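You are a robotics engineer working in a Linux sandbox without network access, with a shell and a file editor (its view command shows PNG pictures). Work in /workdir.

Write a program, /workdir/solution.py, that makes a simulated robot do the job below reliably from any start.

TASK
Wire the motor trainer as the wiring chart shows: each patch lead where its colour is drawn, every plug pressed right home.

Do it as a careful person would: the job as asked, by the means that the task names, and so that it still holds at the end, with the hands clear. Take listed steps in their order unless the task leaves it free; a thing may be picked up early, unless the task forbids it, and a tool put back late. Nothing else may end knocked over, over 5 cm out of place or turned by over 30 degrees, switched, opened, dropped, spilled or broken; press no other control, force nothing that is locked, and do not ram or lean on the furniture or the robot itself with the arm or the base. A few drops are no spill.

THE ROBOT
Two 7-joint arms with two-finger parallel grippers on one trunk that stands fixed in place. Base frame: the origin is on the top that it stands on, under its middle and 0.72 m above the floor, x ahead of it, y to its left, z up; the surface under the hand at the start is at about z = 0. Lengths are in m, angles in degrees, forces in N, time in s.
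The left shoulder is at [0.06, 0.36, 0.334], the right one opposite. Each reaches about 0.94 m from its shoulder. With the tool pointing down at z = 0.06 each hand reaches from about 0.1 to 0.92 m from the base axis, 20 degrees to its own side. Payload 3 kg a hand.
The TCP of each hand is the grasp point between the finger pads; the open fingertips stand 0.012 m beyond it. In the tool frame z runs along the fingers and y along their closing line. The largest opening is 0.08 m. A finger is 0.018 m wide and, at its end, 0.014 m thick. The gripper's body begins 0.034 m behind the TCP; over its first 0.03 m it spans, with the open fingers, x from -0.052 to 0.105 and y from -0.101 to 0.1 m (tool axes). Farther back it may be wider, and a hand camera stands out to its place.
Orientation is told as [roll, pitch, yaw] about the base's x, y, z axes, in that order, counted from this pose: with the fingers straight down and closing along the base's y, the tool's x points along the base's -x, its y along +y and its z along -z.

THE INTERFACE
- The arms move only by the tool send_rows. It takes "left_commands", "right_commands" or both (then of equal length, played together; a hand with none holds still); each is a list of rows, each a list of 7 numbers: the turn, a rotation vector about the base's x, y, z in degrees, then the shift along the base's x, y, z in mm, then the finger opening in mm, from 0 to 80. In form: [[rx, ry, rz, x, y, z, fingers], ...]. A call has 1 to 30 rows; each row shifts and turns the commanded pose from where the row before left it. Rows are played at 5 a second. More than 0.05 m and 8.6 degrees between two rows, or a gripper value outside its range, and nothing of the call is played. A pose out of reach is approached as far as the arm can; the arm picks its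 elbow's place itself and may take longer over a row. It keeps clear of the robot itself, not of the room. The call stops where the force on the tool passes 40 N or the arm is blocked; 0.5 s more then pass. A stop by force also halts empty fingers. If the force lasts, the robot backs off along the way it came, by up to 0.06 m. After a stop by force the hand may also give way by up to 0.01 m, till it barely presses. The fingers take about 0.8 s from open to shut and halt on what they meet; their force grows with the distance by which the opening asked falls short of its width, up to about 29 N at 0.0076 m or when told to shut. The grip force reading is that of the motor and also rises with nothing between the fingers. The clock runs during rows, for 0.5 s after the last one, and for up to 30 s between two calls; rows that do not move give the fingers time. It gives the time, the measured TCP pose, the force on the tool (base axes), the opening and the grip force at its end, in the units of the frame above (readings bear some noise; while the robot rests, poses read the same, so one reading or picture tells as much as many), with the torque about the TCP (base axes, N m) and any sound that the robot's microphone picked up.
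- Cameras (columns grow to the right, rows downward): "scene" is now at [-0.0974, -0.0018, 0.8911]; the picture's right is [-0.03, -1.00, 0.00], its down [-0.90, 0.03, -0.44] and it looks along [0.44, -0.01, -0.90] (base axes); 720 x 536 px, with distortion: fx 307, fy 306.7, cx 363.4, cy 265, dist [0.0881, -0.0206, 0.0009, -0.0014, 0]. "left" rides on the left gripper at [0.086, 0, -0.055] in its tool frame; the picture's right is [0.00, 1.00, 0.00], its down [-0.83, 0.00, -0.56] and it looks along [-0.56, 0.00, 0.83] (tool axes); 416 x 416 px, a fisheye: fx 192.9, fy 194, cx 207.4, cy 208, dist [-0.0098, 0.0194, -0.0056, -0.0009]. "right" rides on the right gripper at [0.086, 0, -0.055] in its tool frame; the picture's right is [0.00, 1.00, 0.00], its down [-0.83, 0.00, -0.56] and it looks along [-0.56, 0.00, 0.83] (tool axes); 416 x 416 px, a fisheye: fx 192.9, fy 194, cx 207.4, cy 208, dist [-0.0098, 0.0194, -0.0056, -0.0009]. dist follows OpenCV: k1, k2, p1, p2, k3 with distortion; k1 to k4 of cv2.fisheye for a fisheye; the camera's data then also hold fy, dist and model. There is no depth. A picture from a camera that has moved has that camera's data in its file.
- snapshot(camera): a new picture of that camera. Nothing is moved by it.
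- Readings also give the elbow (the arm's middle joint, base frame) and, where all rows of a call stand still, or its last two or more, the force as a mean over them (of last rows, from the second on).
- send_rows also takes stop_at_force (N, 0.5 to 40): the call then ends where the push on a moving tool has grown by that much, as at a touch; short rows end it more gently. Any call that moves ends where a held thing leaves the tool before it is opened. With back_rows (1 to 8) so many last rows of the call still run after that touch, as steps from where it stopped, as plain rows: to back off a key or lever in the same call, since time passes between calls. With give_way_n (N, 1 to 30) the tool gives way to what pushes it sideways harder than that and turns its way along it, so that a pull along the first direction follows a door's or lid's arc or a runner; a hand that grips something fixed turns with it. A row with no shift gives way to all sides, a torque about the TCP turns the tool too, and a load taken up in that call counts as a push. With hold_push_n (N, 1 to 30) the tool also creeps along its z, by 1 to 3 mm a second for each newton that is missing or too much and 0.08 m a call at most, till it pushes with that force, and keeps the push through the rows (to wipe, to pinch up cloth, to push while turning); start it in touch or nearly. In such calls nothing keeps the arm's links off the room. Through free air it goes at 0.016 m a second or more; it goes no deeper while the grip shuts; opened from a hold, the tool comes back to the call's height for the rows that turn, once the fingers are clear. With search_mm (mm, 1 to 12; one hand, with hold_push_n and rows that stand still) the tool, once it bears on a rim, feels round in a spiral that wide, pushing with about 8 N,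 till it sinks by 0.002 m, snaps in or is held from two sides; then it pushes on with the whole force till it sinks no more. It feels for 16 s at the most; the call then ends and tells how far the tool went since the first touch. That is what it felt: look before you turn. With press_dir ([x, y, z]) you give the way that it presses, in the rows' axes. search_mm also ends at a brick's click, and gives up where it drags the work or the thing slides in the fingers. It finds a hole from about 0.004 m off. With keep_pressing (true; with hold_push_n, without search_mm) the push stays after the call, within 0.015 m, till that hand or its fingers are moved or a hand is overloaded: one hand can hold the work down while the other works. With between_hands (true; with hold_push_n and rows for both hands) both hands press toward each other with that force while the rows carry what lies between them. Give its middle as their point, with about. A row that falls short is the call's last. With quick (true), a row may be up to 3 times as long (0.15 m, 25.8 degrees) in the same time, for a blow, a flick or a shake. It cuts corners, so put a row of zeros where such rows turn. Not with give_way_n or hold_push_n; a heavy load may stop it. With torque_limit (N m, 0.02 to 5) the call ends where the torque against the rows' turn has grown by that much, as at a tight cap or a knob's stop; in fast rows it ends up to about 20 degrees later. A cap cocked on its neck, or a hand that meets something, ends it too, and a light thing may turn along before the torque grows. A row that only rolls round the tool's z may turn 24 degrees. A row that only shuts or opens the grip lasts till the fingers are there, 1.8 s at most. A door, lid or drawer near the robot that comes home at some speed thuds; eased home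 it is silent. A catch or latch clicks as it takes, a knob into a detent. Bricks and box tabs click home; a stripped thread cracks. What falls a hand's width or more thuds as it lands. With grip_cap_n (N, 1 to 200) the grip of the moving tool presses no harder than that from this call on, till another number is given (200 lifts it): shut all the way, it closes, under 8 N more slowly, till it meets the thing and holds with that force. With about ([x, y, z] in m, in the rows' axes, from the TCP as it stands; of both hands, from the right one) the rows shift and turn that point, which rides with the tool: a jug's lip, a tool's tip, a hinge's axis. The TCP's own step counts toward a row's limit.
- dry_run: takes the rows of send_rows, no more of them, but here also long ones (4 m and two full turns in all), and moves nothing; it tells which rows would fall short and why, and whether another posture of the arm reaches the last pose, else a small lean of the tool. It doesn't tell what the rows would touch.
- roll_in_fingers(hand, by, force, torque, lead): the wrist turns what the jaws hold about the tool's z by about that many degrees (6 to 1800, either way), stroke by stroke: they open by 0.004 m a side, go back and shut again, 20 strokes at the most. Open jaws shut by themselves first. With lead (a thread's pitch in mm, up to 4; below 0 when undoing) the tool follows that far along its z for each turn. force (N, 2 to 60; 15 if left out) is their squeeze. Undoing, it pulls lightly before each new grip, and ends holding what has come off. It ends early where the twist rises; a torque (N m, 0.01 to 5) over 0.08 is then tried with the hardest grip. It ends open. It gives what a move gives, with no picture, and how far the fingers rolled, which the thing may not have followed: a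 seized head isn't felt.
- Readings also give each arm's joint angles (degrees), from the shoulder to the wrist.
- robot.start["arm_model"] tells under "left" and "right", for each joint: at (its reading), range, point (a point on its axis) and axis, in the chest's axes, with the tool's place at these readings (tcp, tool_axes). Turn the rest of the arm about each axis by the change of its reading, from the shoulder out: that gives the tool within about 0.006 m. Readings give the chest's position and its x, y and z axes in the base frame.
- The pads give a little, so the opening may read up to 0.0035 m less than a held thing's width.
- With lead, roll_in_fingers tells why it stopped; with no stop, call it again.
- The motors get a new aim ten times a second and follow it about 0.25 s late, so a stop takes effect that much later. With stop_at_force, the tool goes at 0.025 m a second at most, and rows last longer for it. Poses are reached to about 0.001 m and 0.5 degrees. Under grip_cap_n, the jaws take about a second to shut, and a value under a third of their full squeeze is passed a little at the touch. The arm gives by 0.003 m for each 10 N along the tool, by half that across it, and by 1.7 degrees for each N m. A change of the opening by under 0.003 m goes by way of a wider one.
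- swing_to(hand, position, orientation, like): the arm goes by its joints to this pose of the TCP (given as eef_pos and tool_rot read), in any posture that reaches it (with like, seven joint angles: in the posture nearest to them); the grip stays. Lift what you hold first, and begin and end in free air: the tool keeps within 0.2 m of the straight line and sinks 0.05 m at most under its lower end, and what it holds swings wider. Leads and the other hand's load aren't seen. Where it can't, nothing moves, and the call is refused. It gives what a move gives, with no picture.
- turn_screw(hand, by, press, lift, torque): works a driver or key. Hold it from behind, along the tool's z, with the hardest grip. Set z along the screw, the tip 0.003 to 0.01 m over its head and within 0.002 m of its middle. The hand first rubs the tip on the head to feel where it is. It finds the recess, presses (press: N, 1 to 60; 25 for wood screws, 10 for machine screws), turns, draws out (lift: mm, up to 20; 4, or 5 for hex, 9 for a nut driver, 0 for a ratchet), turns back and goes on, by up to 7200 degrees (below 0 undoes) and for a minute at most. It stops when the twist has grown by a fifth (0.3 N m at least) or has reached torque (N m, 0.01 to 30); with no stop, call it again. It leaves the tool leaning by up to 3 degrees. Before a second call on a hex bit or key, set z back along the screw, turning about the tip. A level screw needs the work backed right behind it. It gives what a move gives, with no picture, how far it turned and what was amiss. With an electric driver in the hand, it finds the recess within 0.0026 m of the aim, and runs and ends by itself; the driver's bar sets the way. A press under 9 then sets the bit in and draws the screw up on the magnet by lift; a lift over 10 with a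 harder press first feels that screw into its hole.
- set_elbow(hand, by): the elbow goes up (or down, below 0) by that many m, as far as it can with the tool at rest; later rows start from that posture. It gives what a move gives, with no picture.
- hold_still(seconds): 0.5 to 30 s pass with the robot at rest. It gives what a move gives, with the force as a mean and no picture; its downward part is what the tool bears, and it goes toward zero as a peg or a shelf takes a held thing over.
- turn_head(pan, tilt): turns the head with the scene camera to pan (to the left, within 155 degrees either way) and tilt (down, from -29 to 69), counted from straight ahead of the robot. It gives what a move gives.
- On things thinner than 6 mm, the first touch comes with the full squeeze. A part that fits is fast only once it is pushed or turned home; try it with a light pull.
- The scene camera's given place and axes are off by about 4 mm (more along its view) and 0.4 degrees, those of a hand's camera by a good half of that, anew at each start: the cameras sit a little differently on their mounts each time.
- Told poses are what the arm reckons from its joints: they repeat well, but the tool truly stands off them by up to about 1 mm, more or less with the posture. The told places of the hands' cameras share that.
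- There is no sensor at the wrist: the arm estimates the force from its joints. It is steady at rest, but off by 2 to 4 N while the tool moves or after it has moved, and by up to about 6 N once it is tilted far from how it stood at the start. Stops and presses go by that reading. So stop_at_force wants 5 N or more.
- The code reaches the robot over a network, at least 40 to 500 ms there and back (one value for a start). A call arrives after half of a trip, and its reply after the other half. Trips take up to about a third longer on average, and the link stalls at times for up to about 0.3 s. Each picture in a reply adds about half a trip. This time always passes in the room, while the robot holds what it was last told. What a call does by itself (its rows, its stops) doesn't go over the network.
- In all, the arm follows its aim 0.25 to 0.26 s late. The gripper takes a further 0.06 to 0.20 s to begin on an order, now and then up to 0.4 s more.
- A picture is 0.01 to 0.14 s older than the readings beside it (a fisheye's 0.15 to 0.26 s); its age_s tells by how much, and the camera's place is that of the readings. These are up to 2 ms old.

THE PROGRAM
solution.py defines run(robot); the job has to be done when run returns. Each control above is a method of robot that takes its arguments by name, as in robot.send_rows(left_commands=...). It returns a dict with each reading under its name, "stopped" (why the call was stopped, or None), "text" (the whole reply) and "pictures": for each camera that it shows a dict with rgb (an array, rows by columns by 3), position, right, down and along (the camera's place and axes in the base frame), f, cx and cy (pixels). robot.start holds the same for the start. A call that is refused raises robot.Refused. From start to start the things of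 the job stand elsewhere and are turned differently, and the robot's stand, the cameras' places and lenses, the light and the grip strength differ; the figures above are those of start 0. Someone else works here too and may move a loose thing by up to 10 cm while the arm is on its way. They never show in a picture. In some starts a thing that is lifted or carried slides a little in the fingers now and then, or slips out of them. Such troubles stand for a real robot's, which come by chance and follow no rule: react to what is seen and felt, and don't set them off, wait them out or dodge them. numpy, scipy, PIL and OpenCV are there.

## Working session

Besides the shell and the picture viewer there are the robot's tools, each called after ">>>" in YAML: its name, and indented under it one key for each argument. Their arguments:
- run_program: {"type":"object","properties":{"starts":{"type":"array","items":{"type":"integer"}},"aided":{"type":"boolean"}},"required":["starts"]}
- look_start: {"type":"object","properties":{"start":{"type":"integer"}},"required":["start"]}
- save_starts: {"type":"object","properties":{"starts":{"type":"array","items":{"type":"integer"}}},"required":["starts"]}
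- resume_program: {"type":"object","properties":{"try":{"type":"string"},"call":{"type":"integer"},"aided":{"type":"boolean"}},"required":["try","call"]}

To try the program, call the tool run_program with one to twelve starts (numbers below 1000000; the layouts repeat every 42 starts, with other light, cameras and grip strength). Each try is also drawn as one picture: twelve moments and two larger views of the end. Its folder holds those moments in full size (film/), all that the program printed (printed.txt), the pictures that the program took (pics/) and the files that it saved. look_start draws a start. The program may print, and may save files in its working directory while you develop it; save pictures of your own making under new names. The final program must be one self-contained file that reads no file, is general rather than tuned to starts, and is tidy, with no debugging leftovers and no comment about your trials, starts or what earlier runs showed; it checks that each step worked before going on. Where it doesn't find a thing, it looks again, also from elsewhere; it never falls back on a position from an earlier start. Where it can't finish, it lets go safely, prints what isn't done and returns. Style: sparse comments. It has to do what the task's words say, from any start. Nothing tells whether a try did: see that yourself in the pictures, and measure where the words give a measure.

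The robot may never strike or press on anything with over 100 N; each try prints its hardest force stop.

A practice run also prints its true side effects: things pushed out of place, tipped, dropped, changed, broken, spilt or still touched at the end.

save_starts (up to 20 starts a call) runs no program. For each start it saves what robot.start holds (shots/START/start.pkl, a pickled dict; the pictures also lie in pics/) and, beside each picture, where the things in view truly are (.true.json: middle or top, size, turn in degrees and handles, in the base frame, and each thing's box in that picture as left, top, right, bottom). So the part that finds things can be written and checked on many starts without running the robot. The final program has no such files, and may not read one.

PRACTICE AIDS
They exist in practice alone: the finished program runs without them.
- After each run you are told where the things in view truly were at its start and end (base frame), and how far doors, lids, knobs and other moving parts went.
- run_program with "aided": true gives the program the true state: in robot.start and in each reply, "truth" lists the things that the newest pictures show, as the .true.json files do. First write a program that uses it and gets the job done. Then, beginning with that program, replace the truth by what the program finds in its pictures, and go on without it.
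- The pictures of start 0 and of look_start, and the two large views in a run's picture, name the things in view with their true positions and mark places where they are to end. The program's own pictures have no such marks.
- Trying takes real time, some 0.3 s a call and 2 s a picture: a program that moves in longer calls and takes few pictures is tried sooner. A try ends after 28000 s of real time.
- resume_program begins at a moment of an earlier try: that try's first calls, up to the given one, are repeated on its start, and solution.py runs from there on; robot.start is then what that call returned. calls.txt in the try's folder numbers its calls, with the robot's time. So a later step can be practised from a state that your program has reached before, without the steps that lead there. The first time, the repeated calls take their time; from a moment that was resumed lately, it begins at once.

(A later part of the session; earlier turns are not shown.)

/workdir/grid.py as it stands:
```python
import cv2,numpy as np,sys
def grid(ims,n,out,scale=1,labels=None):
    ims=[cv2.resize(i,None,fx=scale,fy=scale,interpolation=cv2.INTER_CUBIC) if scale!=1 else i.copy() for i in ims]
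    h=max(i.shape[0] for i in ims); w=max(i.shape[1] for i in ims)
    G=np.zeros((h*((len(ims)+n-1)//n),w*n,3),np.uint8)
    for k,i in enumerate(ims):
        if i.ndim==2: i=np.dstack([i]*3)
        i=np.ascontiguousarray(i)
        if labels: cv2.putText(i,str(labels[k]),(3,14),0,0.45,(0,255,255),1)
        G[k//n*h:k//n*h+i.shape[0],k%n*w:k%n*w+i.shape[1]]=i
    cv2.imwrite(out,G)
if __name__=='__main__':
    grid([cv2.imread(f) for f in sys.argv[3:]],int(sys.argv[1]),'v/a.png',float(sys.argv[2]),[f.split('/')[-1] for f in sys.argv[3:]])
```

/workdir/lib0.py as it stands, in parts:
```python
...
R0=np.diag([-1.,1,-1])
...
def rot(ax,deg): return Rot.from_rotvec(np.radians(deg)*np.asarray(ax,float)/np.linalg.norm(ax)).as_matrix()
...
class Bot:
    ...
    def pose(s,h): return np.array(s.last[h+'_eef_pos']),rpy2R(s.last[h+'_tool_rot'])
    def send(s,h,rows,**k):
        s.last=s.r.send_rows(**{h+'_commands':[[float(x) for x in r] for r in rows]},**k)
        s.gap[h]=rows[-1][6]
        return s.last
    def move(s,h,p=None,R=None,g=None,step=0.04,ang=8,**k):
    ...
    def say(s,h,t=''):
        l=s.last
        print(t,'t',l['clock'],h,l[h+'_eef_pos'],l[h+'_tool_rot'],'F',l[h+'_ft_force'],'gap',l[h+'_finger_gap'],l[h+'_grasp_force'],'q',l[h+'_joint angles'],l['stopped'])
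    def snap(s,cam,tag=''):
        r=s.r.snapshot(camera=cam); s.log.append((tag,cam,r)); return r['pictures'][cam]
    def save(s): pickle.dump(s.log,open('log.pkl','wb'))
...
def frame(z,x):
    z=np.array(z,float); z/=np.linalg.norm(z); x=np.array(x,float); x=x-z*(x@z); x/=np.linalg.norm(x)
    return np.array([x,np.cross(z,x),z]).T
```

View /workdir/v/a.png

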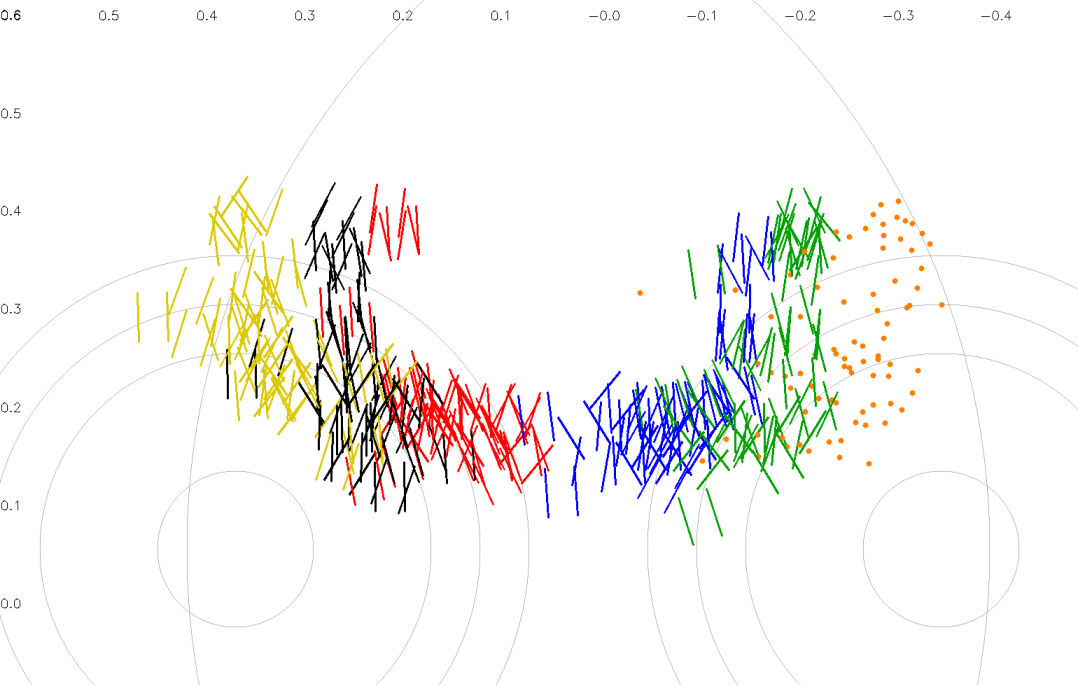

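```bash
cd /workdir; cat > e2.py <<'E'
def still(b,h,n=2,g=None,**k):
    r=b.send(h,[[0,0,0,0,0,0,b.gap[h] if g is None else g]]*n,**k); b.say(h,'still'); return r
def run(robot):
    b=Bot(robot); t=time.time()
    u=-np.array([np.cos(np.radians(13)),np.sin(np.radians(13)),0])
    F=np.array([0.220,0.176,0.0055])+0.010*u
    G,T='right','left'
    b.move('left',[0.42,0.42,0.30]); b.move('right',[0.36,-0.1,0.22])
    R=frame(-Z,u)
    b.move(G,F+Z*0.10,R,g=24); b.move(G,F+Z*0.05,R); still(b,G); b.snap(G,'a')
    b.move(G,[F[0],F[1],0.02],R); b.move(G,[F[0],F[1],0.008],R,stop_at_force=6);
    p,_=b.pose(G); b.move(G,p+Z*0.0015,R); b.snap(G,'b')
    still(b,G,1,0); b.snap(G,'c')
    b.move(G,[F[0],F[1],0.10],R); still(b,G); b.snap(G,'d')
    H=np.array([0.33,0.04,0.14]); be=np.radians(45); w=-Y
    z1=-w*np.sin(be)-Z*np.cos(be); u=w*np.cos(be)-Z*np.sin(be)
    b.move(G,H,frame(z1,u)); still(b,G); b.snap(G,'e')
    P=H+z1*0.008
    z2=rot(X,-15)@u
    R2=frame(z2,-z1)
    b.move(T,P-0.023*u-0.08*z2,R2,g=30); still(b,T); b.snap(T,'f'); b.snap(G,'f'); b.snap('scene')
    b.move(T,P-0.023*u-0.03*z2,R2); still(b,T); b.snap(T,'g'); b.snap(G,'g')
    b.move(T,P-0.025*u,R2,stop_at_force=8); still(b,T); b.snap(T,'h'); b.snap(G,'h');b.snap('scene')
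    print(time.time()-t)
    b.save()
E
cat lib0.py e2.py > solution.py
```

```text
(no output)
```

>>> run_program:
  starts: [0]

```text
start 0: the program ran to its end; ended at 28 s after 32 calls; force stops 0; side effects: none; picture: runs/006_start0/film.png
truly, at the start (base frame, m): red patch lead middle [0.308, 0.2, 0.004]; red banana plug middle [0.213, 0.205, 0.006], turned -77.0 degrees; red banana plug middle [0.22, 0.176, 0.006], turned -77.0 degrees; black patch lead middle [0.439, 0.251, 0.003]; black banana plug middle [0.346, 0.259, 0.006], turned -85.0 degrees; black banana plug middle [0.348, 0.229, 0.006], turned -85.0 degrees; yellow patch lead middle [0.28, 0.226, 0.003]; yellow banana plug middle [0.212, 0.289, 0.006], turned -124.0 degrees; yellow banana plug middle [0.195, 0.264, 0.006], turned -124.0 degrees; blue patch lead middle [0.291, -0.125, 0.003]; blue banana plug middle [0.205, -0.088, 0.006], turned -87.0 degrees; blue banana plug middle [0.207, -0.118, 0.006], turned -87.0 degrees; green patch lead middle [0.464, -0.223, 0.003]; green banana plug middle [0.376, -0.189, 0.006], turned -102.0 degrees; green banana plug middle [0.37, -0.218, 0.006], turned -102.0 degrees; orange patch lead middle [0.39, -0.275, 0.002]
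truly, at the end (base frame, m): red patch lead middle [0.308, 0.2, 0.004]; red banana plug middle [0.213, 0.206, 0.006], turned -78.0 degrees; red banana plug middle [0.22, 0.177, 0.006], turned -78.0 degrees; black patch lead middle [0.439, 0.251, 0.003]; black banana plug middle [0.346, 0.259, 0.006], turned -85.0 degrees; black banana plug middle [0.348, 0.229, 0.006], turned -85.0 degrees; yellow patch lead middle [0.28, 0.226, 0.003]; yellow banana plug middle [0.212, 0.289, 0.006], turned -124.0 degrees; yellow banana plug middle [0.195, 0.264, 0.006], turned -124.0 degrees; blue patch lead middle [0.291, -0.125, 0.003]; blue banana plug middle [0.205, -0.088, 0.006], turned -87.0 degrees; blue banana plug middle [0.207, -0.118, 0.006], turned -87.0 degrees; orange banana plug middle [0.272, -0.275, 0.006], turned -83.0 degrees; orange banana plug middle [0.275, -0.305, 0.006], turned -83.0 degrees; wiring chart middle [0.595, 0.033, 0.133], turned -92.0 degrees
-21.5, 34.2, 76.0] None
 t 7.2 right [0.211, 0.1735, 0.0557] [0.0, 0.2, 13.1] F [-0.9, 0.5, 0.1] gap 0.0244 0.1 q [47.9, 31.8, 24.2, 124.2, -26.2, 28.9, 79.1] None
still t 8.1 right [0.2108, 0.1733, 0.0559] [0.0, 0.1, 13.1] F [-1.0, 0.4, -0.2] gap 0.0244 0.1 q [48.0, 31.7, 24.2, 124.3, -26.3, 28.9, 79.2] None
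 t 9.0 right [0.2096, 0.1736, 0.0218] [0.3, -0.1, 12.9] F [-1.7, -0.6, 3.6] gap 0.0244 0.1 q [50.9, 36.2, 20.8, 122.9, -29.2, 25.3, 81.8] None
 t 9.9 right [0.2098, 0.1736, 0.0217] [0.3, -0.2, 12.9] F [-0.3, 0.3, 0.5] gap 0.0244 0.1 q [50.9, 36.2, 20.7, 122.9, -29.2, 25.2, 81.7] stopped in row 1 (right hand): the force on the tool changed by as much as was asked; the commanded pose now lies on the row's line, as far along as the tool got
 t 10.7 right [0.2097, 0.1738, 0.0227] [-0.2, 0.0, 12.9] F [0.5, 0.4, 0.1] gap 0.0244 0.1 q [50.9, 36.2, 20.9, 122.6, -28.9, 26.2, 81.5] None
still t 11.8 right [0.2097, 0.1735, 0.0234] [-0.2, 0.0, 12.9] F [0.8, 0.1, -0.3] gap 0.0 22.2 q [50.9, 36.0, 20.9, 122.7, -28.9, 26.2, 81.5] None
 t 12.9 right [0.2106, 0.1737, 0.1002] [0.2, 0.1, 12.9] F [-0.2, 0.4, -0.1] gap 0.0 22.4 q [45.7, 25.7, 27.5, 125.6, -21.3, 33.0, 76.0] None
still t 13.9 right [0.2105, 0.1742, 0.0997] [0.1, 0.2, 12.9] F [-0.7, 0.1, -0.1] gap 0.0 22.4 q [45.7, 25.9, 27.5, 125.5, -21.3, 33.0, 76.0] None
 t 17.2 right [0.3299, 0.0391, 0.1406] [-0.4, -45.2, 90.7] F [0.7, 0.9, -0.5] gap 0.0 22.6 q [9.2, 25.2, 24.3, 149.2, -61.2, -32.7, 2.0] None
still t 18.2 right [0.3302, 0.0393, 0.1404] [-0.2, -45.3, 90.4] F [0.6, 0.5, -0.5] gap 0.0 22.7 q [9.2, 25.3, 24.3, 149.1, -61.1, -32.8, 2.1] None
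 t 21.9 left [0.3306, 0.1308, 0.1904] [-0.2, 59.9, 89.8] F [4.9, -1.1, -1.0] gap 0.0296 0.1 q [17.5, -16.6, 3.9, 169.0, 93.7, 54.9, 32.3] None
still t 22.8 left [0.3301, 0.131, 0.1905] [-0.3, 59.9, 89.7] F [5.0, -1.0, -1.2] gap 0.0296 0.1 q [17.5, -16.7, 4.0, 169.1, 93.7, 54.8, 32.3] None
 t 24.1 left [0.3304, 0.0879, 0.1654] [-0.3, 59.9, 89.6] F [3.4, 2.0, 0.7] gap 0.0296 0.1 q [21.6, -7.7, 8.3, 164.5, 105.0, 51.9, 26.2] None
still t 25.1 left [0.3302, 0.0878, 0.1652] [-0.3, 59.9, 89.6] F [3.2, 2.3, 0.3] gap 0.0296 0.1 q [21.6, -7.7, 8.3, 164.5, 105.0, 51.9, 26.2] None
 t 26.9 left [0.3295, 0.0634, 0.1521] [0.8, 60.4, 90.5] F [3.2, 0.8, 0.1] gap 0.0296 0.0 q [23.4, -2.7, 10.2, 161.6, 110.2, 51.2, 23.5] None
still t 27.9 left [0.3297, 0.0636, 0.1522] [0.8, 60.4, 90.6] F [3.3, 0.4, -0.1] gap 0.0296 0.1 q [23.3, -2.7, 10.2, 161.6, 110.2, 51.2, 23.5] None
19.81867289543152
```

```bash
cd /workdir; sed -i 's/g=24/g=17/; s/0.008\],R,stop_at_force=6/0.008],R,stop_at_force=7/' e2.py; cat lib0.py e2.py > solution.py
```

```text
(no output)
```

>>> run_program:
  starts: [0]
  aided: true

```text
start 0: the program ran to its end; ended at 29 s after 32 calls; force stops 0; side effects: red patch lead b is still touched; red patch lead is still touched; picture: runs/007_start0/film.png
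truly, at the start (base frame, m): red patch lead middle [0.308, 0.2, 0.004]; red banana plug middle [0.213, 0.205, 0.006], turned -77.0 degrees; red banana plug middle [0.22, 0.176, 0.006], turned -77.0 degrees; black patch lead middle [0.439, 0.251, 0.003]; black banana plug middle [0.346, 0.259, 0.006], turned -85.0 degrees; black banana plug middle [0.348, 0.229, 0.006], turned -85.0 degrees; yellow patch lead middle [0.28, 0.226, 0.003]; yellow banana plug middle [0.212, 0.289, 0.006], turned -124.0 degrees; yellow banana plug middle [0.195, 0.264, 0.006], turned -124.0 degrees; blue patch lead middle [0.291, -0.125, 0.003]; blue banana plug middle [0.205, -0.088, 0.006], turned -87.0 degrees; blue banana plug middle [0.207, -0.118, 0.006], turned -87.0 degrees; green patch lead middle [0.464, -0.223, 0.003]; green banana plug middle [0.376, -0.189, 0.006], turned -102.0 degrees; green banana plug middle [0.37, -0.218, 0.006], turned -102.0 degrees; orange patch lead middle [0.39, -0.275, 0.002]
truly, at the end (base frame, m): red patch lead middle [0.323, 0.137, 0.083]; red banana plug middle [0.221, 0.2, 0.009], turned -151.0 degrees; red banana plug middle [0.331, 0.053, 0.143], turned -1.0 degrees; black patch lead middle [0.439, 0.251, 0.003]; black banana plug middle [0.346, 0.259, 0.006], turned -85.0 degrees; black banana plug middle [0.348, 0.229, 0.006], turned -85.0 degrees; yellow patch lead middle [0.28, 0.226, 0.003]; yellow banana plug middle [0.212, 0.289, 0.006], turned -124.0 degrees; yellow banana plug middle [0.195, 0.264, 0.006], turned -124.0 degrees; blue patch lead middle [0.291, -0.125, 0.003]; blue banana plug middle [0.205, -0.088, 0.006], turned -87.0 degrees; blue banana plug middle [0.207, -0.118, 0.006], turned -87.0 degrees; orange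 patch lead middle [0.39, -0.275, 0.002]; orange banana plug middle [0.272, -0.275, 0.006], turned -83.0 degrees; orange banana plug middle [0.275, -0.305, 0.006], turned -83.0 degrees; wiring chart middle [0.595, 0.033, 0.133], turned -92.0 degrees
4.2, 75.8] None
 t 7.2 right [0.2122, 0.1737, 0.0554] [0.4, 0.2, 12.6] F [-0.8, 0.6, 0.3] gap 0.017 0.1 q [47.9, 31.8, 24.1, 124.3, -26.1, 28.5, 79.4] None
still t 8.1 right [0.2119, 0.1736, 0.0557] [0.4, 0.1, 12.7] F [-1.0, 0.5, 0.0] gap 0.017 0.1 q [47.9, 31.8, 24.1, 124.4, -26.2, 28.4, 79.4] None
 t 9.0 right [0.2101, 0.1739, 0.0195] [-0.3, -0.2, 13.2] F [-0.5, 0.5, 0.6] gap 0.017 0.0 q [51.2, 36.6, 20.6, 122.3, -29.4, 26.0, 81.6] None
 t 10.3 right [0.2096, 0.1746, 0.012] [0.3, 0.2, 13.1] F [-0.6, 0.5, 1.1] gap 0.017 0.0 q [51.3, 37.7, 20.2, 122.1, -29.6, 24.7, 81.6] stopped in row 1 (right hand): the force on the tool changed by as much as was asked; the commanded pose now lies on the row's line, as far along as the tool got
 t 11.1 right [0.21, 0.1744, 0.0133] [-0.3, -0.2, 13.1] F [-0.1, 0.8, 0.0] gap 0.017 0.1 q [51.7, 37.4, 19.9, 122.0, -29.8, 25.4, 82.0] None
still t 12.1 right [0.21, 0.1743, 0.0133] [-0.3, -0.2, 13.1] F [0.0, 0.2, 0.2] gap 0.0107 29.0 q [51.7, 37.4, 19.9, 122.0, -29.8, 25.4, 82.0] None
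 t 13.4 right [0.2101, 0.1728, 0.0999] [0.0, 0.1, 12.6] F [-0.2, -0.6, 0.7] gap 0.0107 29.0 q [45.8, 25.6, 27.4, 125.8, -21.2, 33.0, 76.3] None
still t 14.3 right [0.2101, 0.1731, 0.0997] [0.1, 0.1, 12.6] F [0.2, -0.5, 0.6] gap 0.0107 28.7 q [45.8, 25.7, 27.4, 125.8, -21.3, 33.0, 76.3] None
 t 17.9 right [0.3305, 0.0406, 0.1408] [0.1, -45.2, 89.9] F [1.0, -0.2, 0.0] gap 0.0107 28.9 q [8.0, 25.4, 25.6, 149.1, -60.8, -32.1, 2.0] None
still t 18.9 right [0.3305, 0.0408, 0.1408] [0.0, -45.2, 90.0] F [1.1, -0.4, -0.2] gap 0.0107 28.8 q [8.0, 25.4, 25.6, 149.1, -60.8, -32.1, 2.0] None
 t 22.4 left [0.3304, 0.1315, 0.1907] [-0.2, 59.9, 89.7] F [5.3, 0.5, -1.3] gap 0.0303 0.0 q [17.4, -16.7, 3.9, 169.0, 93.4, 54.9, 32.4] None
still t 23.3 left [0.3303, 0.1313, 0.1906] [-0.1, 59.9, 89.8] F [5.6, 0.6, -1.5] gap 0.0303 0.0 q [17.4, -16.7, 3.9, 169.0, 93.5, 54.9, 32.4] None
 t 24.6 left [0.3302, 0.0875, 0.1652] [-0.1, 59.9, 89.7] F [3.7, 2.2, -0.2] gap 0.0303 0.0 q [21.6, -7.6, 8.3, 164.4, 104.9, 51.9, 26.3] None
still t 25.6 left [0.3299, 0.0877, 0.1654] [-0.1, 59.9, 89.7] F [3.7, 2.4, -0.2] gap 0.0303 0.0 q [21.6, -7.7, 8.3, 164.5, 104.9, 51.9, 26.3] None
 t 27.4 left [0.3296, 0.064, 0.1517] [0.0, 60.4, 90.3] F [3.0, 0.3, -0.1] gap 0.0303 0.1 q [23.4, -2.8, 10.3, 161.7, 111.0, 50.9, 22.9] None
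still t 28.4 left [0.3297, 0.0641, 0.1518] [0.0, 60.4, 90.4] F [3.1, -0.5, -0.4] gap 0.0303 0.0 q [23.4, -2.8, 10.3, 161.7, 111.0, 50.9, 22.9] None
26.333237648010254
```

```bash
cd /workdir; cat > lg.py <<'E'
import sys,pickle,numpy as np
from grid import *
L=pickle.load(open(sys.argv[1]+'/log.pkl','rb'))
sel=eval(sys.argv[2]) if len(sys.argv)>2 else range(len(L))
ims=[];lb=[]
for i in sel:
    t,c,r=L[i][:3]; im=(r['pictures'][c] if 'pictures' in r else r)['rgb'][...,::-1]
    if c=='scene': im=cv2.resize(im[60:340,220:500],(416,416),interpolation=cv2.INTER_CUBIC)
    ims.append(im); lb.append(f'{i} {t} {c}')
grid(ims,int(sys.argv[3]) if len(sys.argv)>3 else 4,'v/a.png',float(sys.argv[4]) if len(sys.argv)>4 else 1,lb)
E
python3 lg.py runs/007_start0 "[0,1,2,3,4,5,6,8,9,10,11,12]"
```

```text
(no output)
```

View /workdir/v/a.png

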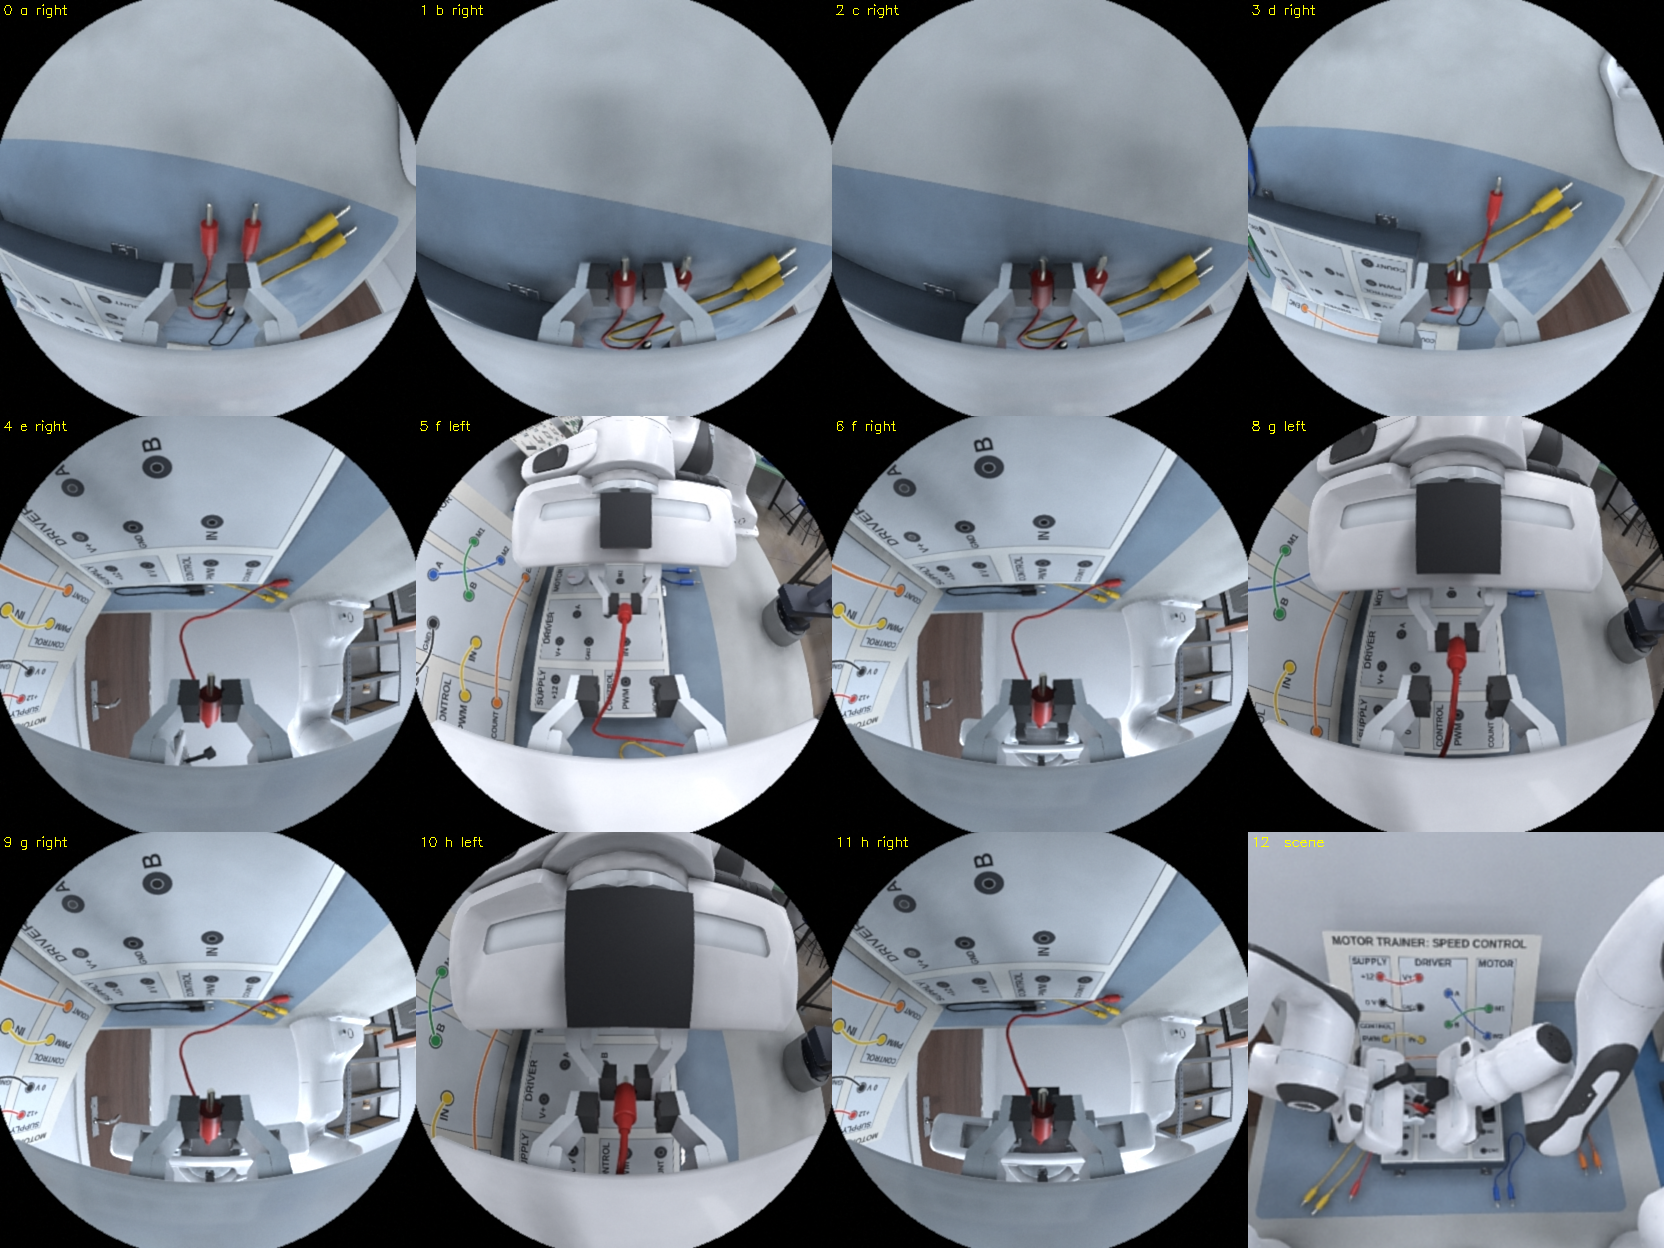

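```bash
cd /workdir; python3 - <<'E'
import pickle
L=pickle.load(open('runs/007_start0/log.pkl','rb'))
for t,c,r in L[2:12]:
    T=r['truth']; T=T['things'] if isinstance(T,dict) else T
    print(t,c,[(x['centre'],x.get('yaw'),x.get('tilt')) for x in T if x['name']=='red banana plug'])
print(r['truth'] if len(str(r['truth']))<1500 else str(r['truth'])[:1500])
E
cat > e3.py <<'E'
def still(b,h,n=2,g=None,**k):
    r=b.send(h,[[0,0,0,0,0,0,b.gap[h] if g is None else g]]*n,**k); b.say(h,'still'); return r
def tru(b,name='red banana plug'):
    T=b.log[-1][2]['truth']; print('   TRUTH',[(x['centre'],x.get('yaw'),x.get('tilt')) for x in T if x['name']==name])
def run(robot):
    b=Bot(robot); G,T='right','left'; b.gap[G]=0
    still(b,T,2,0); b.snap(T,'i'); tru(b)
    still(b,G,2,20)
    p,R=b.pose(G); b.move(G,p-0.05*R[:,2]); b.snap(T,'j'); tru(b)
    b.move(G,[0.38,-0.2,0.25],rot(Z,90)@R0)
    p2,R2=b.pose(T)
    u=np.array([0,-0.707,-0.707]); F=p+R[:,2]*0.0078
    ut=R2.T@u; Ft=R2.T@(F-p2); print(ut,Ft)
    R=rot(X,45)@R2; print(R@ut)
    S=np.array([0.4235,0.0995,0.0375])
    tip=Ft+0.016*ut
    b.move(T,S+Z*0.03-R@tip,R); still(b,T); b.snap(T,'k'); tru(b)
    b.move(T,S+Z*0.005-R@tip,R); still(b,T); b.snap(T,'l'); tru(b)
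    b.snap('scene')
    b.save()
E
cat lib0.py e3.py > solution.py; tail -3 runs/007_start0/calls.txt
```

```text
c right [([0.213, 0.205, 0.006], -77.0, 90), ([0.22, 0.177, 0.006], -78.0, 91)]
d right [([0.212, 0.209, 0.006], -81.0, 90), ([0.22, 0.175, 0.092], -78.0, 91)]
e right [([0.219, 0.201, 0.009], -139.0, 73), ([0.331, 0.053, 0.143], -1.0, 46)]
f left [([0.219, 0.201, 0.009], -139.0, 73), ([0.331, 0.053, 0.143], -1.0, 46)]
f right [([0.219, 0.201, 0.009], -139.0, 73), ([0.331, 0.053, 0.143], -1.0, 46)]
 scene [([0.219, 0.201, 0.009], -139.0, 73), ([0.331, 0.053, 0.143], -1.0, 46)]
g left [([0.219, 0.201, 0.009], -138.0, 73), ([0.331, 0.053, 0.143], -1.0, 46)]
g right [([0.219, 0.201, 0.009], -138.0, 73), ([0.331, 0.053, 0.143], -1.0, 46)]
h left [([0.221, 0.2, 0.009], -151.0, 74), ([0.331, 0.053, 0.143], -1.0, 46)]
h right [([0.221, 0.2, 0.009], -151.0, 74), ([0.331, 0.053, 0.143], -1.0, 46)]
[{'name': 'red patch lead', 'centre': [0.323, 0.137, 0.083], 'corners': [[0.241, 0.191, 0.015], [0.331, 0.07, 0.159], [0.365, 0.134, 0.077], [0.241, 0.191, 0.015]], 'top_z': 0.168}, {'name': 'red banana plug', 'centre': [0.221, 0.2, 0.009], 'size': [0.011, 0.011, 0.05], 'yaw': -151.0, 'tilt': 74, 'foot_top_z': [-0.006, 0.023]}, {'name': 'red banana plug', 'centre': [0.331, 0.053, 0.143], 'size': [0.011, 0.011, 0.05], 'yaw': -1.0, 'tilt': 46, 'foot_top_z': [0.121, 0.164]}, {'name': 'black patch lead', 'centre': [0.439, 0.251, 0.003], 'corners': [[0.369, 0.261, 0.006], [0.371, 0.231, 0.006], [0.499, 0.245, 0.002], [0.499, 0.265, 0.002]], 'top_z': 0.006}, {'name': 'black banana plug', 'centre': [0.346, 0.259, 0.006], 'size': [0.011, 0.011, 0.05], 'yaw': -85.0, 'tilt': 90, 'foot_top_z': [0.0, 0.011]}, {'name': 'black banana plug', 'centre': [0.348, 0.229, 0.006], 'size': [0.011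, 0.011, 0.05], 'yaw': -85.0, 'tilt': 90, 'foot_top_z': [0.0, 0.011]}, {'name': 'yellow patch lead', 'centre': [0.28, 0.226, 0.003], 'corners': [[0.214, 0.252, 0.006], [0.326, 0.185, 0.002], [0.336, 0.203, 0.002], [0.231, 0.276, 0.006]], 'top_z': 0.006}, {'name': 'yellow banana plug', 'centre': [0.212, 0.289, 0.006], 'size': [0.011, 0.011, 0.05], 'yaw': -124.0, 'tilt': 90, 'foot_top_z': [0.0, 0.011]}, {'name': 'yellow banana plug', 'centre': [0.195, 0.264, 0.006], 'size': [0.011, 0.011, 0.05], 'yaw': -124.0, 'tilt': 90, 'foot_top_z': [0.0, 0.011]}, {'name': 'blue patch lead', 'centre': [0.291, -0.125, 0.003
30 28.5 s snapshot
31 28.6 s snapshot
32 28.7 s snapshot
```

>>> resume_program:
  try: "runs/007_start0"
  call: 32
  aided: true

```text
start 0: the program ran to its end; ended at 41 s after 13 calls; force stops 0; side effects: red patch lead b is still touched; picture: runs/008_start0/film.png
truly, at the start (base frame, m): red patch lead middle [0.308, 0.2, 0.004]; red banana plug middle [0.213, 0.205, 0.006], turned -77.0 degrees; red banana plug middle [0.22, 0.176, 0.006], turned -77.0 degrees; black patch lead middle [0.439, 0.251, 0.003]; black banana plug middle [0.346, 0.259, 0.006], turned -85.0 degrees; black banana plug middle [0.348, 0.229, 0.006], turned -85.0 degrees; yellow patch lead middle [0.28, 0.226, 0.003]; yellow banana plug middle [0.212, 0.289, 0.006], turned -124.0 degrees; yellow banana plug middle [0.195, 0.264, 0.006], turned -124.0 degrees; blue patch lead middle [0.291, -0.125, 0.003]; blue banana plug middle [0.205, -0.088, 0.006], turned -87.0 degrees; blue banana plug middle [0.207, -0.118, 0.006], turned -87.0 degrees; green patch lead middle [0.464, -0.223, 0.003]; green banana plug middle [0.376, -0.189, 0.006], turned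 -102.0 degrees; green banana plug middle [0.37, -0.218, 0.006], turned -102.0 degrees; orange patch lead middle [0.39, -0.275, 0.002]
truly, at the end (base frame, m): red patch lead middle [0.401, 0.167, 0.051]; red banana plug middle [0.278, 0.184, 0.006], turned -89.0 degrees; red banana plug middle [0.422, 0.099, 0.068], turned 1.0 degrees; black patch lead middle [0.439, 0.251, 0.003]; black banana plug middle [0.346, 0.259, 0.006], turned -85.0 degrees; black banana plug middle [0.348, 0.229, 0.006], turned -85.0 degrees; yellow patch lead middle [0.28, 0.226, 0.003]; yellow banana plug middle [0.212, 0.289, 0.006], turned -124.0 degrees; yellow banana plug middle [0.195, 0.264, 0.006], turned -124.0 degrees; blue patch lead middle [0.291, -0.125, 0.003]; blue banana plug middle [0.205, -0.088, 0.006], turned -87.0 degrees; blue banana plug middle [0.207, -0.118, 0.006], turned -87.0 degrees; green patch lead middle [0.464, -0.223, 0.003]; green banana plug middle [0.376, -0.189, 0.006], turned -102.0 degrees; green banana plug middle [0.37, -0.218, 0.006], turned -102.0 degrees; orange patch lead middle [0.39, -0.275, 0.002]
still t 30.1 left [0.3303, 0.0631, 0.152] [0.0, 60.4, 90.3] F [6.4, -1.6, -0.1] gap 0.0107 29.4 q [23.4, -2.7, 10.3, 161.6, 111.1, 50.9, 22.9] None
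   TRUTH [([0.222, 0.199, 0.009], -153.0, 74), ([0.33, 0.053, 0.143], 0.0, 46)]
still t 31.3 right [0.3305, 0.0408, 0.1408] [0.0, -45.2, 90.1] F [1.0, 0.1, -0.3] gap 0.0196 0.0 q [8.0, 25.5, 25.7, 149.0, -61.0, -32.1, 2.0] None
 t 32.3 right [0.3305, 0.005, 0.1763] [-0.2, -45.2, 90.1] F [-0.1, 0.8, -1.1] gap 0.0196 0.1 q [-7.4, 18.9, 35.0, 151.4, -75.9, -30.6, 13.6] None
   TRUTH [([0.222, 0.199, 0.009], -154.0, 74), ([0.33, 0.053, 0.143], 0.0, 46)]
 t 35.9 right [0.3801, -0.1993, 0.2492] [0.1, -0.1, 90.0] F [-0.3, 0.6, 0.4] gap 0.0196 0.1 q [-92.0, 52.7, 118.6, 155.2, -49.2, 67.0, -25.6] None
[-0.26552453  0.00493575  0.96393483] [-0.00613548 -0.00047189  0.02300144]
[ 2.58784372e-18  2.96897794e-17 -9.99848989e-01]
 t 37.6 left [0.4233, 0.1001, 0.1076] [-0.3, 15.5, 90.2] F [1.7, 1.7, -2.3] gap 0.0107 29.0 q [29.5, 8.4, 8.0, 150.1, 43.1, 16.0, 86.5] None
still t 38.6 left [0.4229, 0.1003, 0.1073] [-0.2, 15.4, 90.3] F [2.4, 1.6, -2.3] gap 0.0107 28.9 q [29.5, 8.4, 7.9, 150.1, 43.1, 16.1, 86.5] None
   TRUTH [([0.277, 0.184, 0.008], -102.0, 81), ([0.423, 0.1, 0.094], 1.0, 1)]
 t 39.5 left [0.4229, 0.0996, 0.0819] [-0.2, 15.4, 90.2] F [-0.2, 0.4, -0.7] gap 0.0107 29.2 q [28.3, 13.3, 10.2, 148.5, 48.7, 12.8, 81.1] None
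still t 40.5 left [0.4227, 0.0998, 0.0819] [-0.2, 15.4, 90.3] F [-0.6, 0.4, -0.9] gap 0.0107 28.7 q [28.3, 13.3, 10.2, 148.5, 48.7, 12.8, 81.1] None
   TRUTH [([0.278, 0.184, 0.006], -89.0, 90), ([0.422, 0.099, 0.068], 1.0, 1)]
```

```bash
cd /workdir; python3 lg.py runs/008_start0 "[0,1,2,3,4]" 3 1.2
cat > e4.py <<'E'
def still(b,h,n=2,g=None,**k):
    r=b.send(h,[[0,0,0,0,0,0,b.gap[h] if g is None else g]]*n,**k); b.say(h,'still'); return r
def tru(b,name='red banana plug'):
    T=b.last['truth']; print('   TRUTH',[(x['centre'],x.get('yaw'),x.get('tilt')) for x in T if x['name']==name])
def run(robot):
    b=Bot(robot); G,T='right','left'; b.gap[T]=0
    b.snap(T,'l')
    for i in range(13):
        b.send(T,[[0,0,0,0,0,-2,0],[0,0,0,0,0,0,0]]); b.say(T); tru(b); print([l for l in b.last['text'].split('\n') if 'sound' in l.lower()])
        if b.last['left_ft_force'][2]>25: break
    b.snap(T,'m'); print(b.last['text'])
    b.save()
E
cat lib0.py e4.py > solution.py; tail -1 runs/008_start0/calls.txt
```

```text
45 40.6 s snapshot
```

View /workdir/v/a.png

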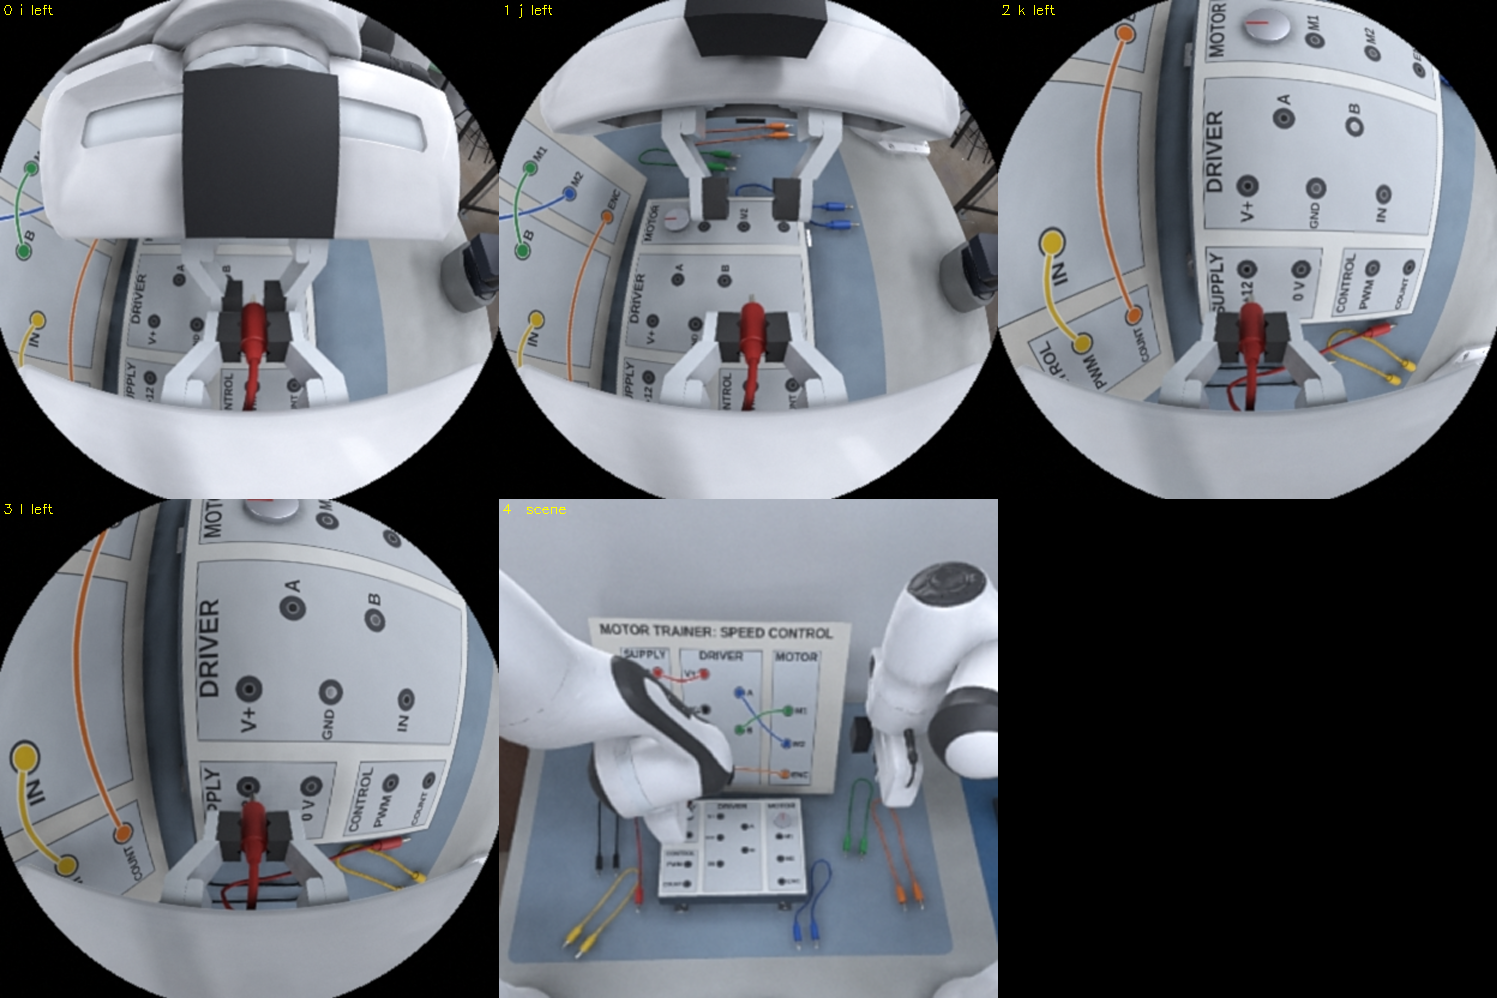

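>>> resume_program:
  try: "runs/008_start0"
  call: 45
  aided: true

```text
start 0: the program ran to its end; ended at 53 s after 15 calls; force stops 0; side effects: red patch lead b is still touched; picture: runs/009_start0/film.png
truly, at the start (base frame, m): red patch lead middle [0.308, 0.2, 0.004]; red banana plug middle [0.213, 0.205, 0.006], turned -77.0 degrees; red banana plug middle [0.22, 0.176, 0.006], turned -77.0 degrees; black patch lead middle [0.439, 0.251, 0.003]; black banana plug middle [0.346, 0.259, 0.006], turned -85.0 degrees; black banana plug middle [0.348, 0.229, 0.006], turned -85.0 degrees; yellow patch lead middle [0.28, 0.226, 0.003]; yellow banana plug middle [0.212, 0.289, 0.006], turned -124.0 degrees; yellow banana plug middle [0.195, 0.264, 0.006], turned -124.0 degrees; blue patch lead middle [0.291, -0.125, 0.003]; blue banana plug middle [0.205, -0.088, 0.006], turned -87.0 degrees; blue banana plug middle [0.207, -0.118, 0.006], turned -87.0 degrees; green patch lead middle [0.464, -0.223, 0.003]; green banana plug middle [0.376, -0.189, 0.006], turned -102.0 degrees; green banana plug middle [0.37, -0.218, 0.006], turned -102.0 degrees; orange patch lead middle [0.39, -0.275, 0.002]
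truly, at the end (base frame, m): red patch lead middle [0.402, 0.168, 0.038]; red banana plug middle [0.278, 0.183, 0.006], turned -89.0 degrees; red banana plug middle [0.425, 0.098, 0.046], turned 0.0 degrees; black patch lead middle [0.439, 0.251, 0.003]; black banana plug middle [0.346, 0.259, 0.006], turned -85.0 degrees; black banana plug middle [0.348, 0.229, 0.006], turned -85.0 degrees; yellow patch lead middle [0.28, 0.226, 0.003]; yellow banana plug middle [0.212, 0.289, 0.006], turned -124.0 degrees; yellow banana plug middle [0.195, 0.264, 0.006], turned -124.0 degrees; blue patch lead middle [0.291, -0.125, 0.003]; blue banana plug middle [0.205, -0.088, 0.006], turned -87.0 degrees; blue banana plug middle [0.207, -0.118, 0.006], turned -87.0 degrees; green patch lead middle [0.464, -0.223, 0.003]; green banana plug middle [0.376, -0.189, 0.006], turned -102.0 degrees; green banana plug middle [0.37, -0.218, 0.006], turned -102.0 degrees; orange patch lead middle [0.39, -0.275, 0.002]
, 15.5, 11.5, 147.5, 51.5, 11.1, 78.3] None
   TRUTH [([0.278, 0.183, 0.006], -89.0, 90), ([0.425, 0.099, 0.058], 1.0, 1)]
[]
 t 47.5 left [0.4248, 0.0989, 0.07] [-0.7, 15.5, 90.2] F [2.9, -0.2, 0.7] gap 0.0107 29.1 q [27.1, 15.9, 11.8, 147.4, 51.9, 10.8, 77.9] None
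   TRUTH [([0.278, 0.183, 0.006], -89.0, 90), ([0.425, 0.099, 0.056], 1.0, 1)]
[]
 t 48.5 left [0.4249, 0.0988, 0.0673] [-0.7, 15.3, 90.2] F [3.2, 0.1, 0.8] gap 0.0107 29.0 q [27.3, 16.4, 11.7, 147.3, 51.8, 10.5, 78.0] None
   TRUTH [([0.278, 0.183, 0.006], -89.0, 90), ([0.425, 0.099, 0.054], 1.0, 1)]
[]
 t 49.5 left [0.4246, 0.099, 0.066] [-0.7, 15.4, 90.1] F [3.4, -1.7, 1.1] gap 0.0107 29.0 q [26.9, 16.7, 12.1, 147.1, 52.3, 10.4, 77.3] None
   TRUTH [([0.278, 0.183, 0.006], -89.0, 90), ([0.425, 0.099, 0.052], 0.0, 1)]
[]
 t 50.4 left [0.4248, 0.0989, 0.0646] [-0.7, 15.4, 90.1] F [3.3, -1.3, 3.2] gap 0.0107 29.2 q [26.8, 17.0, 12.3, 147.0, 52.7, 10.2, 76.9] None
   TRUTH [([0.278, 0.183, 0.006], -89.0, 90), ([0.425, 0.099, 0.051], 0.0, 1)]
[]
 t 51.4 left [0.4248, 0.0989, 0.0635] [-0.7, 15.4, 90.1] F [3.1, -1.0, 5.1] gap 0.0107 28.7 q [26.7, 17.1, 12.4, 146.9, 52.8, 10.1, 76.8] None
   TRUTH [([0.278, 0.183, 0.006], -89.0, 90), ([0.425, 0.099, 0.05], 0.0, 1)]
[]
 t 52.3 left [0.4249, 0.0988, 0.0616] [-0.6, 15.4, 90.2] F [3.7, -1.1, 5.8] gap 0.0107 29.6 q [26.5, 17.6, 12.6, 146.7, 53.2, 9.8, 76.4] None
   TRUTH [([0.278, 0.183, 0.006], -89.0, 90), ([0.425, 0.099, 0.048], 0.0, 1)]
[]
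 t 53.3 left [0.4248, 0.0988, 0.0593] [-0.6, 15.4, 90.2] F [3.6, -1.6, 6.4] gap 0.0107 29.0 q [26.3, 18.0, 12.9, 146.6, 53.6, 9.6, 76.0] None
   TRUTH [([0.278, 0.183, 0.006], -89.0, 90), ([0.425, 0.098, 0.046], 0.0, 1)]
[]
clock: 53.3
left_eef_pos: [0.4248, 0.0988, 0.0593]
left_tool_rot: [-0.6, 15.4, 90.2]
left_ft_force: [3.6, -1.6, 6.4]
left_moment: [-0.27, 0.04, -0.02]
left_finger_gap: 0.0107
left_grasp_force: 29.0
left_joint angles: [26.3, 18.0, 12.9, 146.6, 53.6, 9.6, 76.0]
left_elbow: [0.2082, 0.266, 0.61]
right_eef_pos: [0.38, -0.1994, 0.2492]
right_tool_rot: [0.1, -0.1, 90.0]
right_ft_force: [-0.5, 0.6, -0.6]
right_moment: [-0.05, -0.12, 0.02]
right_finger_gap: 0.0196
right_grasp_force: 0.1
right_joint angles: [-92.0, 52.7, 118.6, 155.3, -49.2, 67.0, -25.6]
right_elbow: [0.124, -0.5899, 0.557]
left joints allow a turn about the tool's z of: [360.0, -50.0]
chest position: [-0.0002, -0.0001, 0.3341]
chest axes: [[1.0, 0.0, 0.0001], [0.0, 1.0, 0.0], [-0.0001, 0.0, 1.0]]
head pan, tilt: [-1.7, 63.9]
heard: snap
```

```bash
cd /workdir; grep -v '^\[\]' runs/009_start0/printed.txt | head -12 | cut -c1-130
cat > e4.py <<'E'
def still(b,h,n=2,g=None,**k):
    r=b.send(h,[[0,0,0,0,0,0,b.gap[h] if g is None else g]]*n,**k); b.say(h,'still'); return r
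def tru(b,name='red banana plug'):
    T=b.last['truth']; print('   TRUTH',[(x['centre'],x.get('yaw'),x.get('tilt')) for x in T if x['name']==name][1:],b.last.get('heard'))
def run(robot):
    b=Bot(robot); G,T='right','left'; b.gap[T]=0
    b.snap(T,'l')
    for i in range(5):
        b.send(T,[[0,0,0,0,0,-2,0],[0,0,0,0,0,0,0]]); b.say(T); tru(b)
        if b.last['left_ft_force'][2]>22: break
    b.snap(T,'m')
    for i in range(9):
        b.send(T,[[0,0,0,0,0,2,0],[0,0,0,0,0,0,0]]); b.say(T); tru(b)
    b.save()
E
cat lib0.py e4.py > solution.py; tail -1 runs/009_start0/calls.txt
```

```text
 t 41.8 left [0.4234, 0.0995, 0.0802] [-0.2, 15.4, 90.3] F [-0.4, 1.2, -0.4] gap 0.0107 29.4 q [28.2, 13.7, 10.3, 148.3, 48.9, 12.
   TRUTH [([0.278, 0.184, 0.006], -89.0, 90), ([0.423, 0.099, 0.067], 1.0, 1)]
 t 42.7 left [0.4232, 0.0993, 0.0778] [-0.2, 15.4, 90.3] F [-0.1, 1.7, -1.2] gap 0.0107 29.0 q [28.0, 14.1, 10.5, 148.2, 49.5, 12.
   TRUTH [([0.278, 0.184, 0.006], -89.0, 90), ([0.423, 0.099, 0.064], 1.0, 1)]
 t 43.7 left [0.4232, 0.0995, 0.0762] [-0.2, 15.4, 90.3] F [-0.3, 1.9, -1.7] gap 0.0107 28.9 q [27.9, 14.5, 10.7, 148.0, 49.8, 12.
   TRUTH [([0.278, 0.184, 0.006], -89.0, 90), ([0.423, 0.099, 0.062], 1.0, 1)]
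 t 44.6 left [0.4233, 0.0991, 0.0745] [-0.2, 15.4, 90.2] F [-0.3, 0.9, -0.4] gap 0.0107 29.2 q [27.8, 14.8, 10.9, 147.9, 50.2, 11.
   TRUTH [([0.278, 0.184, 0.006], -89.0, 90), ([0.423, 0.099, 0.061], 1.0, 1)]
 t 45.6 left [0.4238, 0.0993, 0.0734] [-0.3, 15.5, 90.2] F [0.6, 0.2, 1.9] gap 0.0107 29.2 q [27.6, 15.0, 11.1, 147.8, 50.6, 11.7,
   TRUTH [([0.278, 0.184, 0.006], -89.0, 90), ([0.424, 0.099, 0.06], 0.0, 1)]
 t 46.6 left [0.4249, 0.099, 0.0718] [-0.6, 15.6, 90.2] F [2.5, -0.2, 1.1] gap 0.0107 29.1 q [27.3, 15.5, 11.5, 147.5, 51.5, 11.1,
   TRUTH [([0.278, 0.183, 0.006], -89.0, 90), ([0.425, 0.099, 0.058], 1.0, 1)]
60 53.4 s snapshot
```

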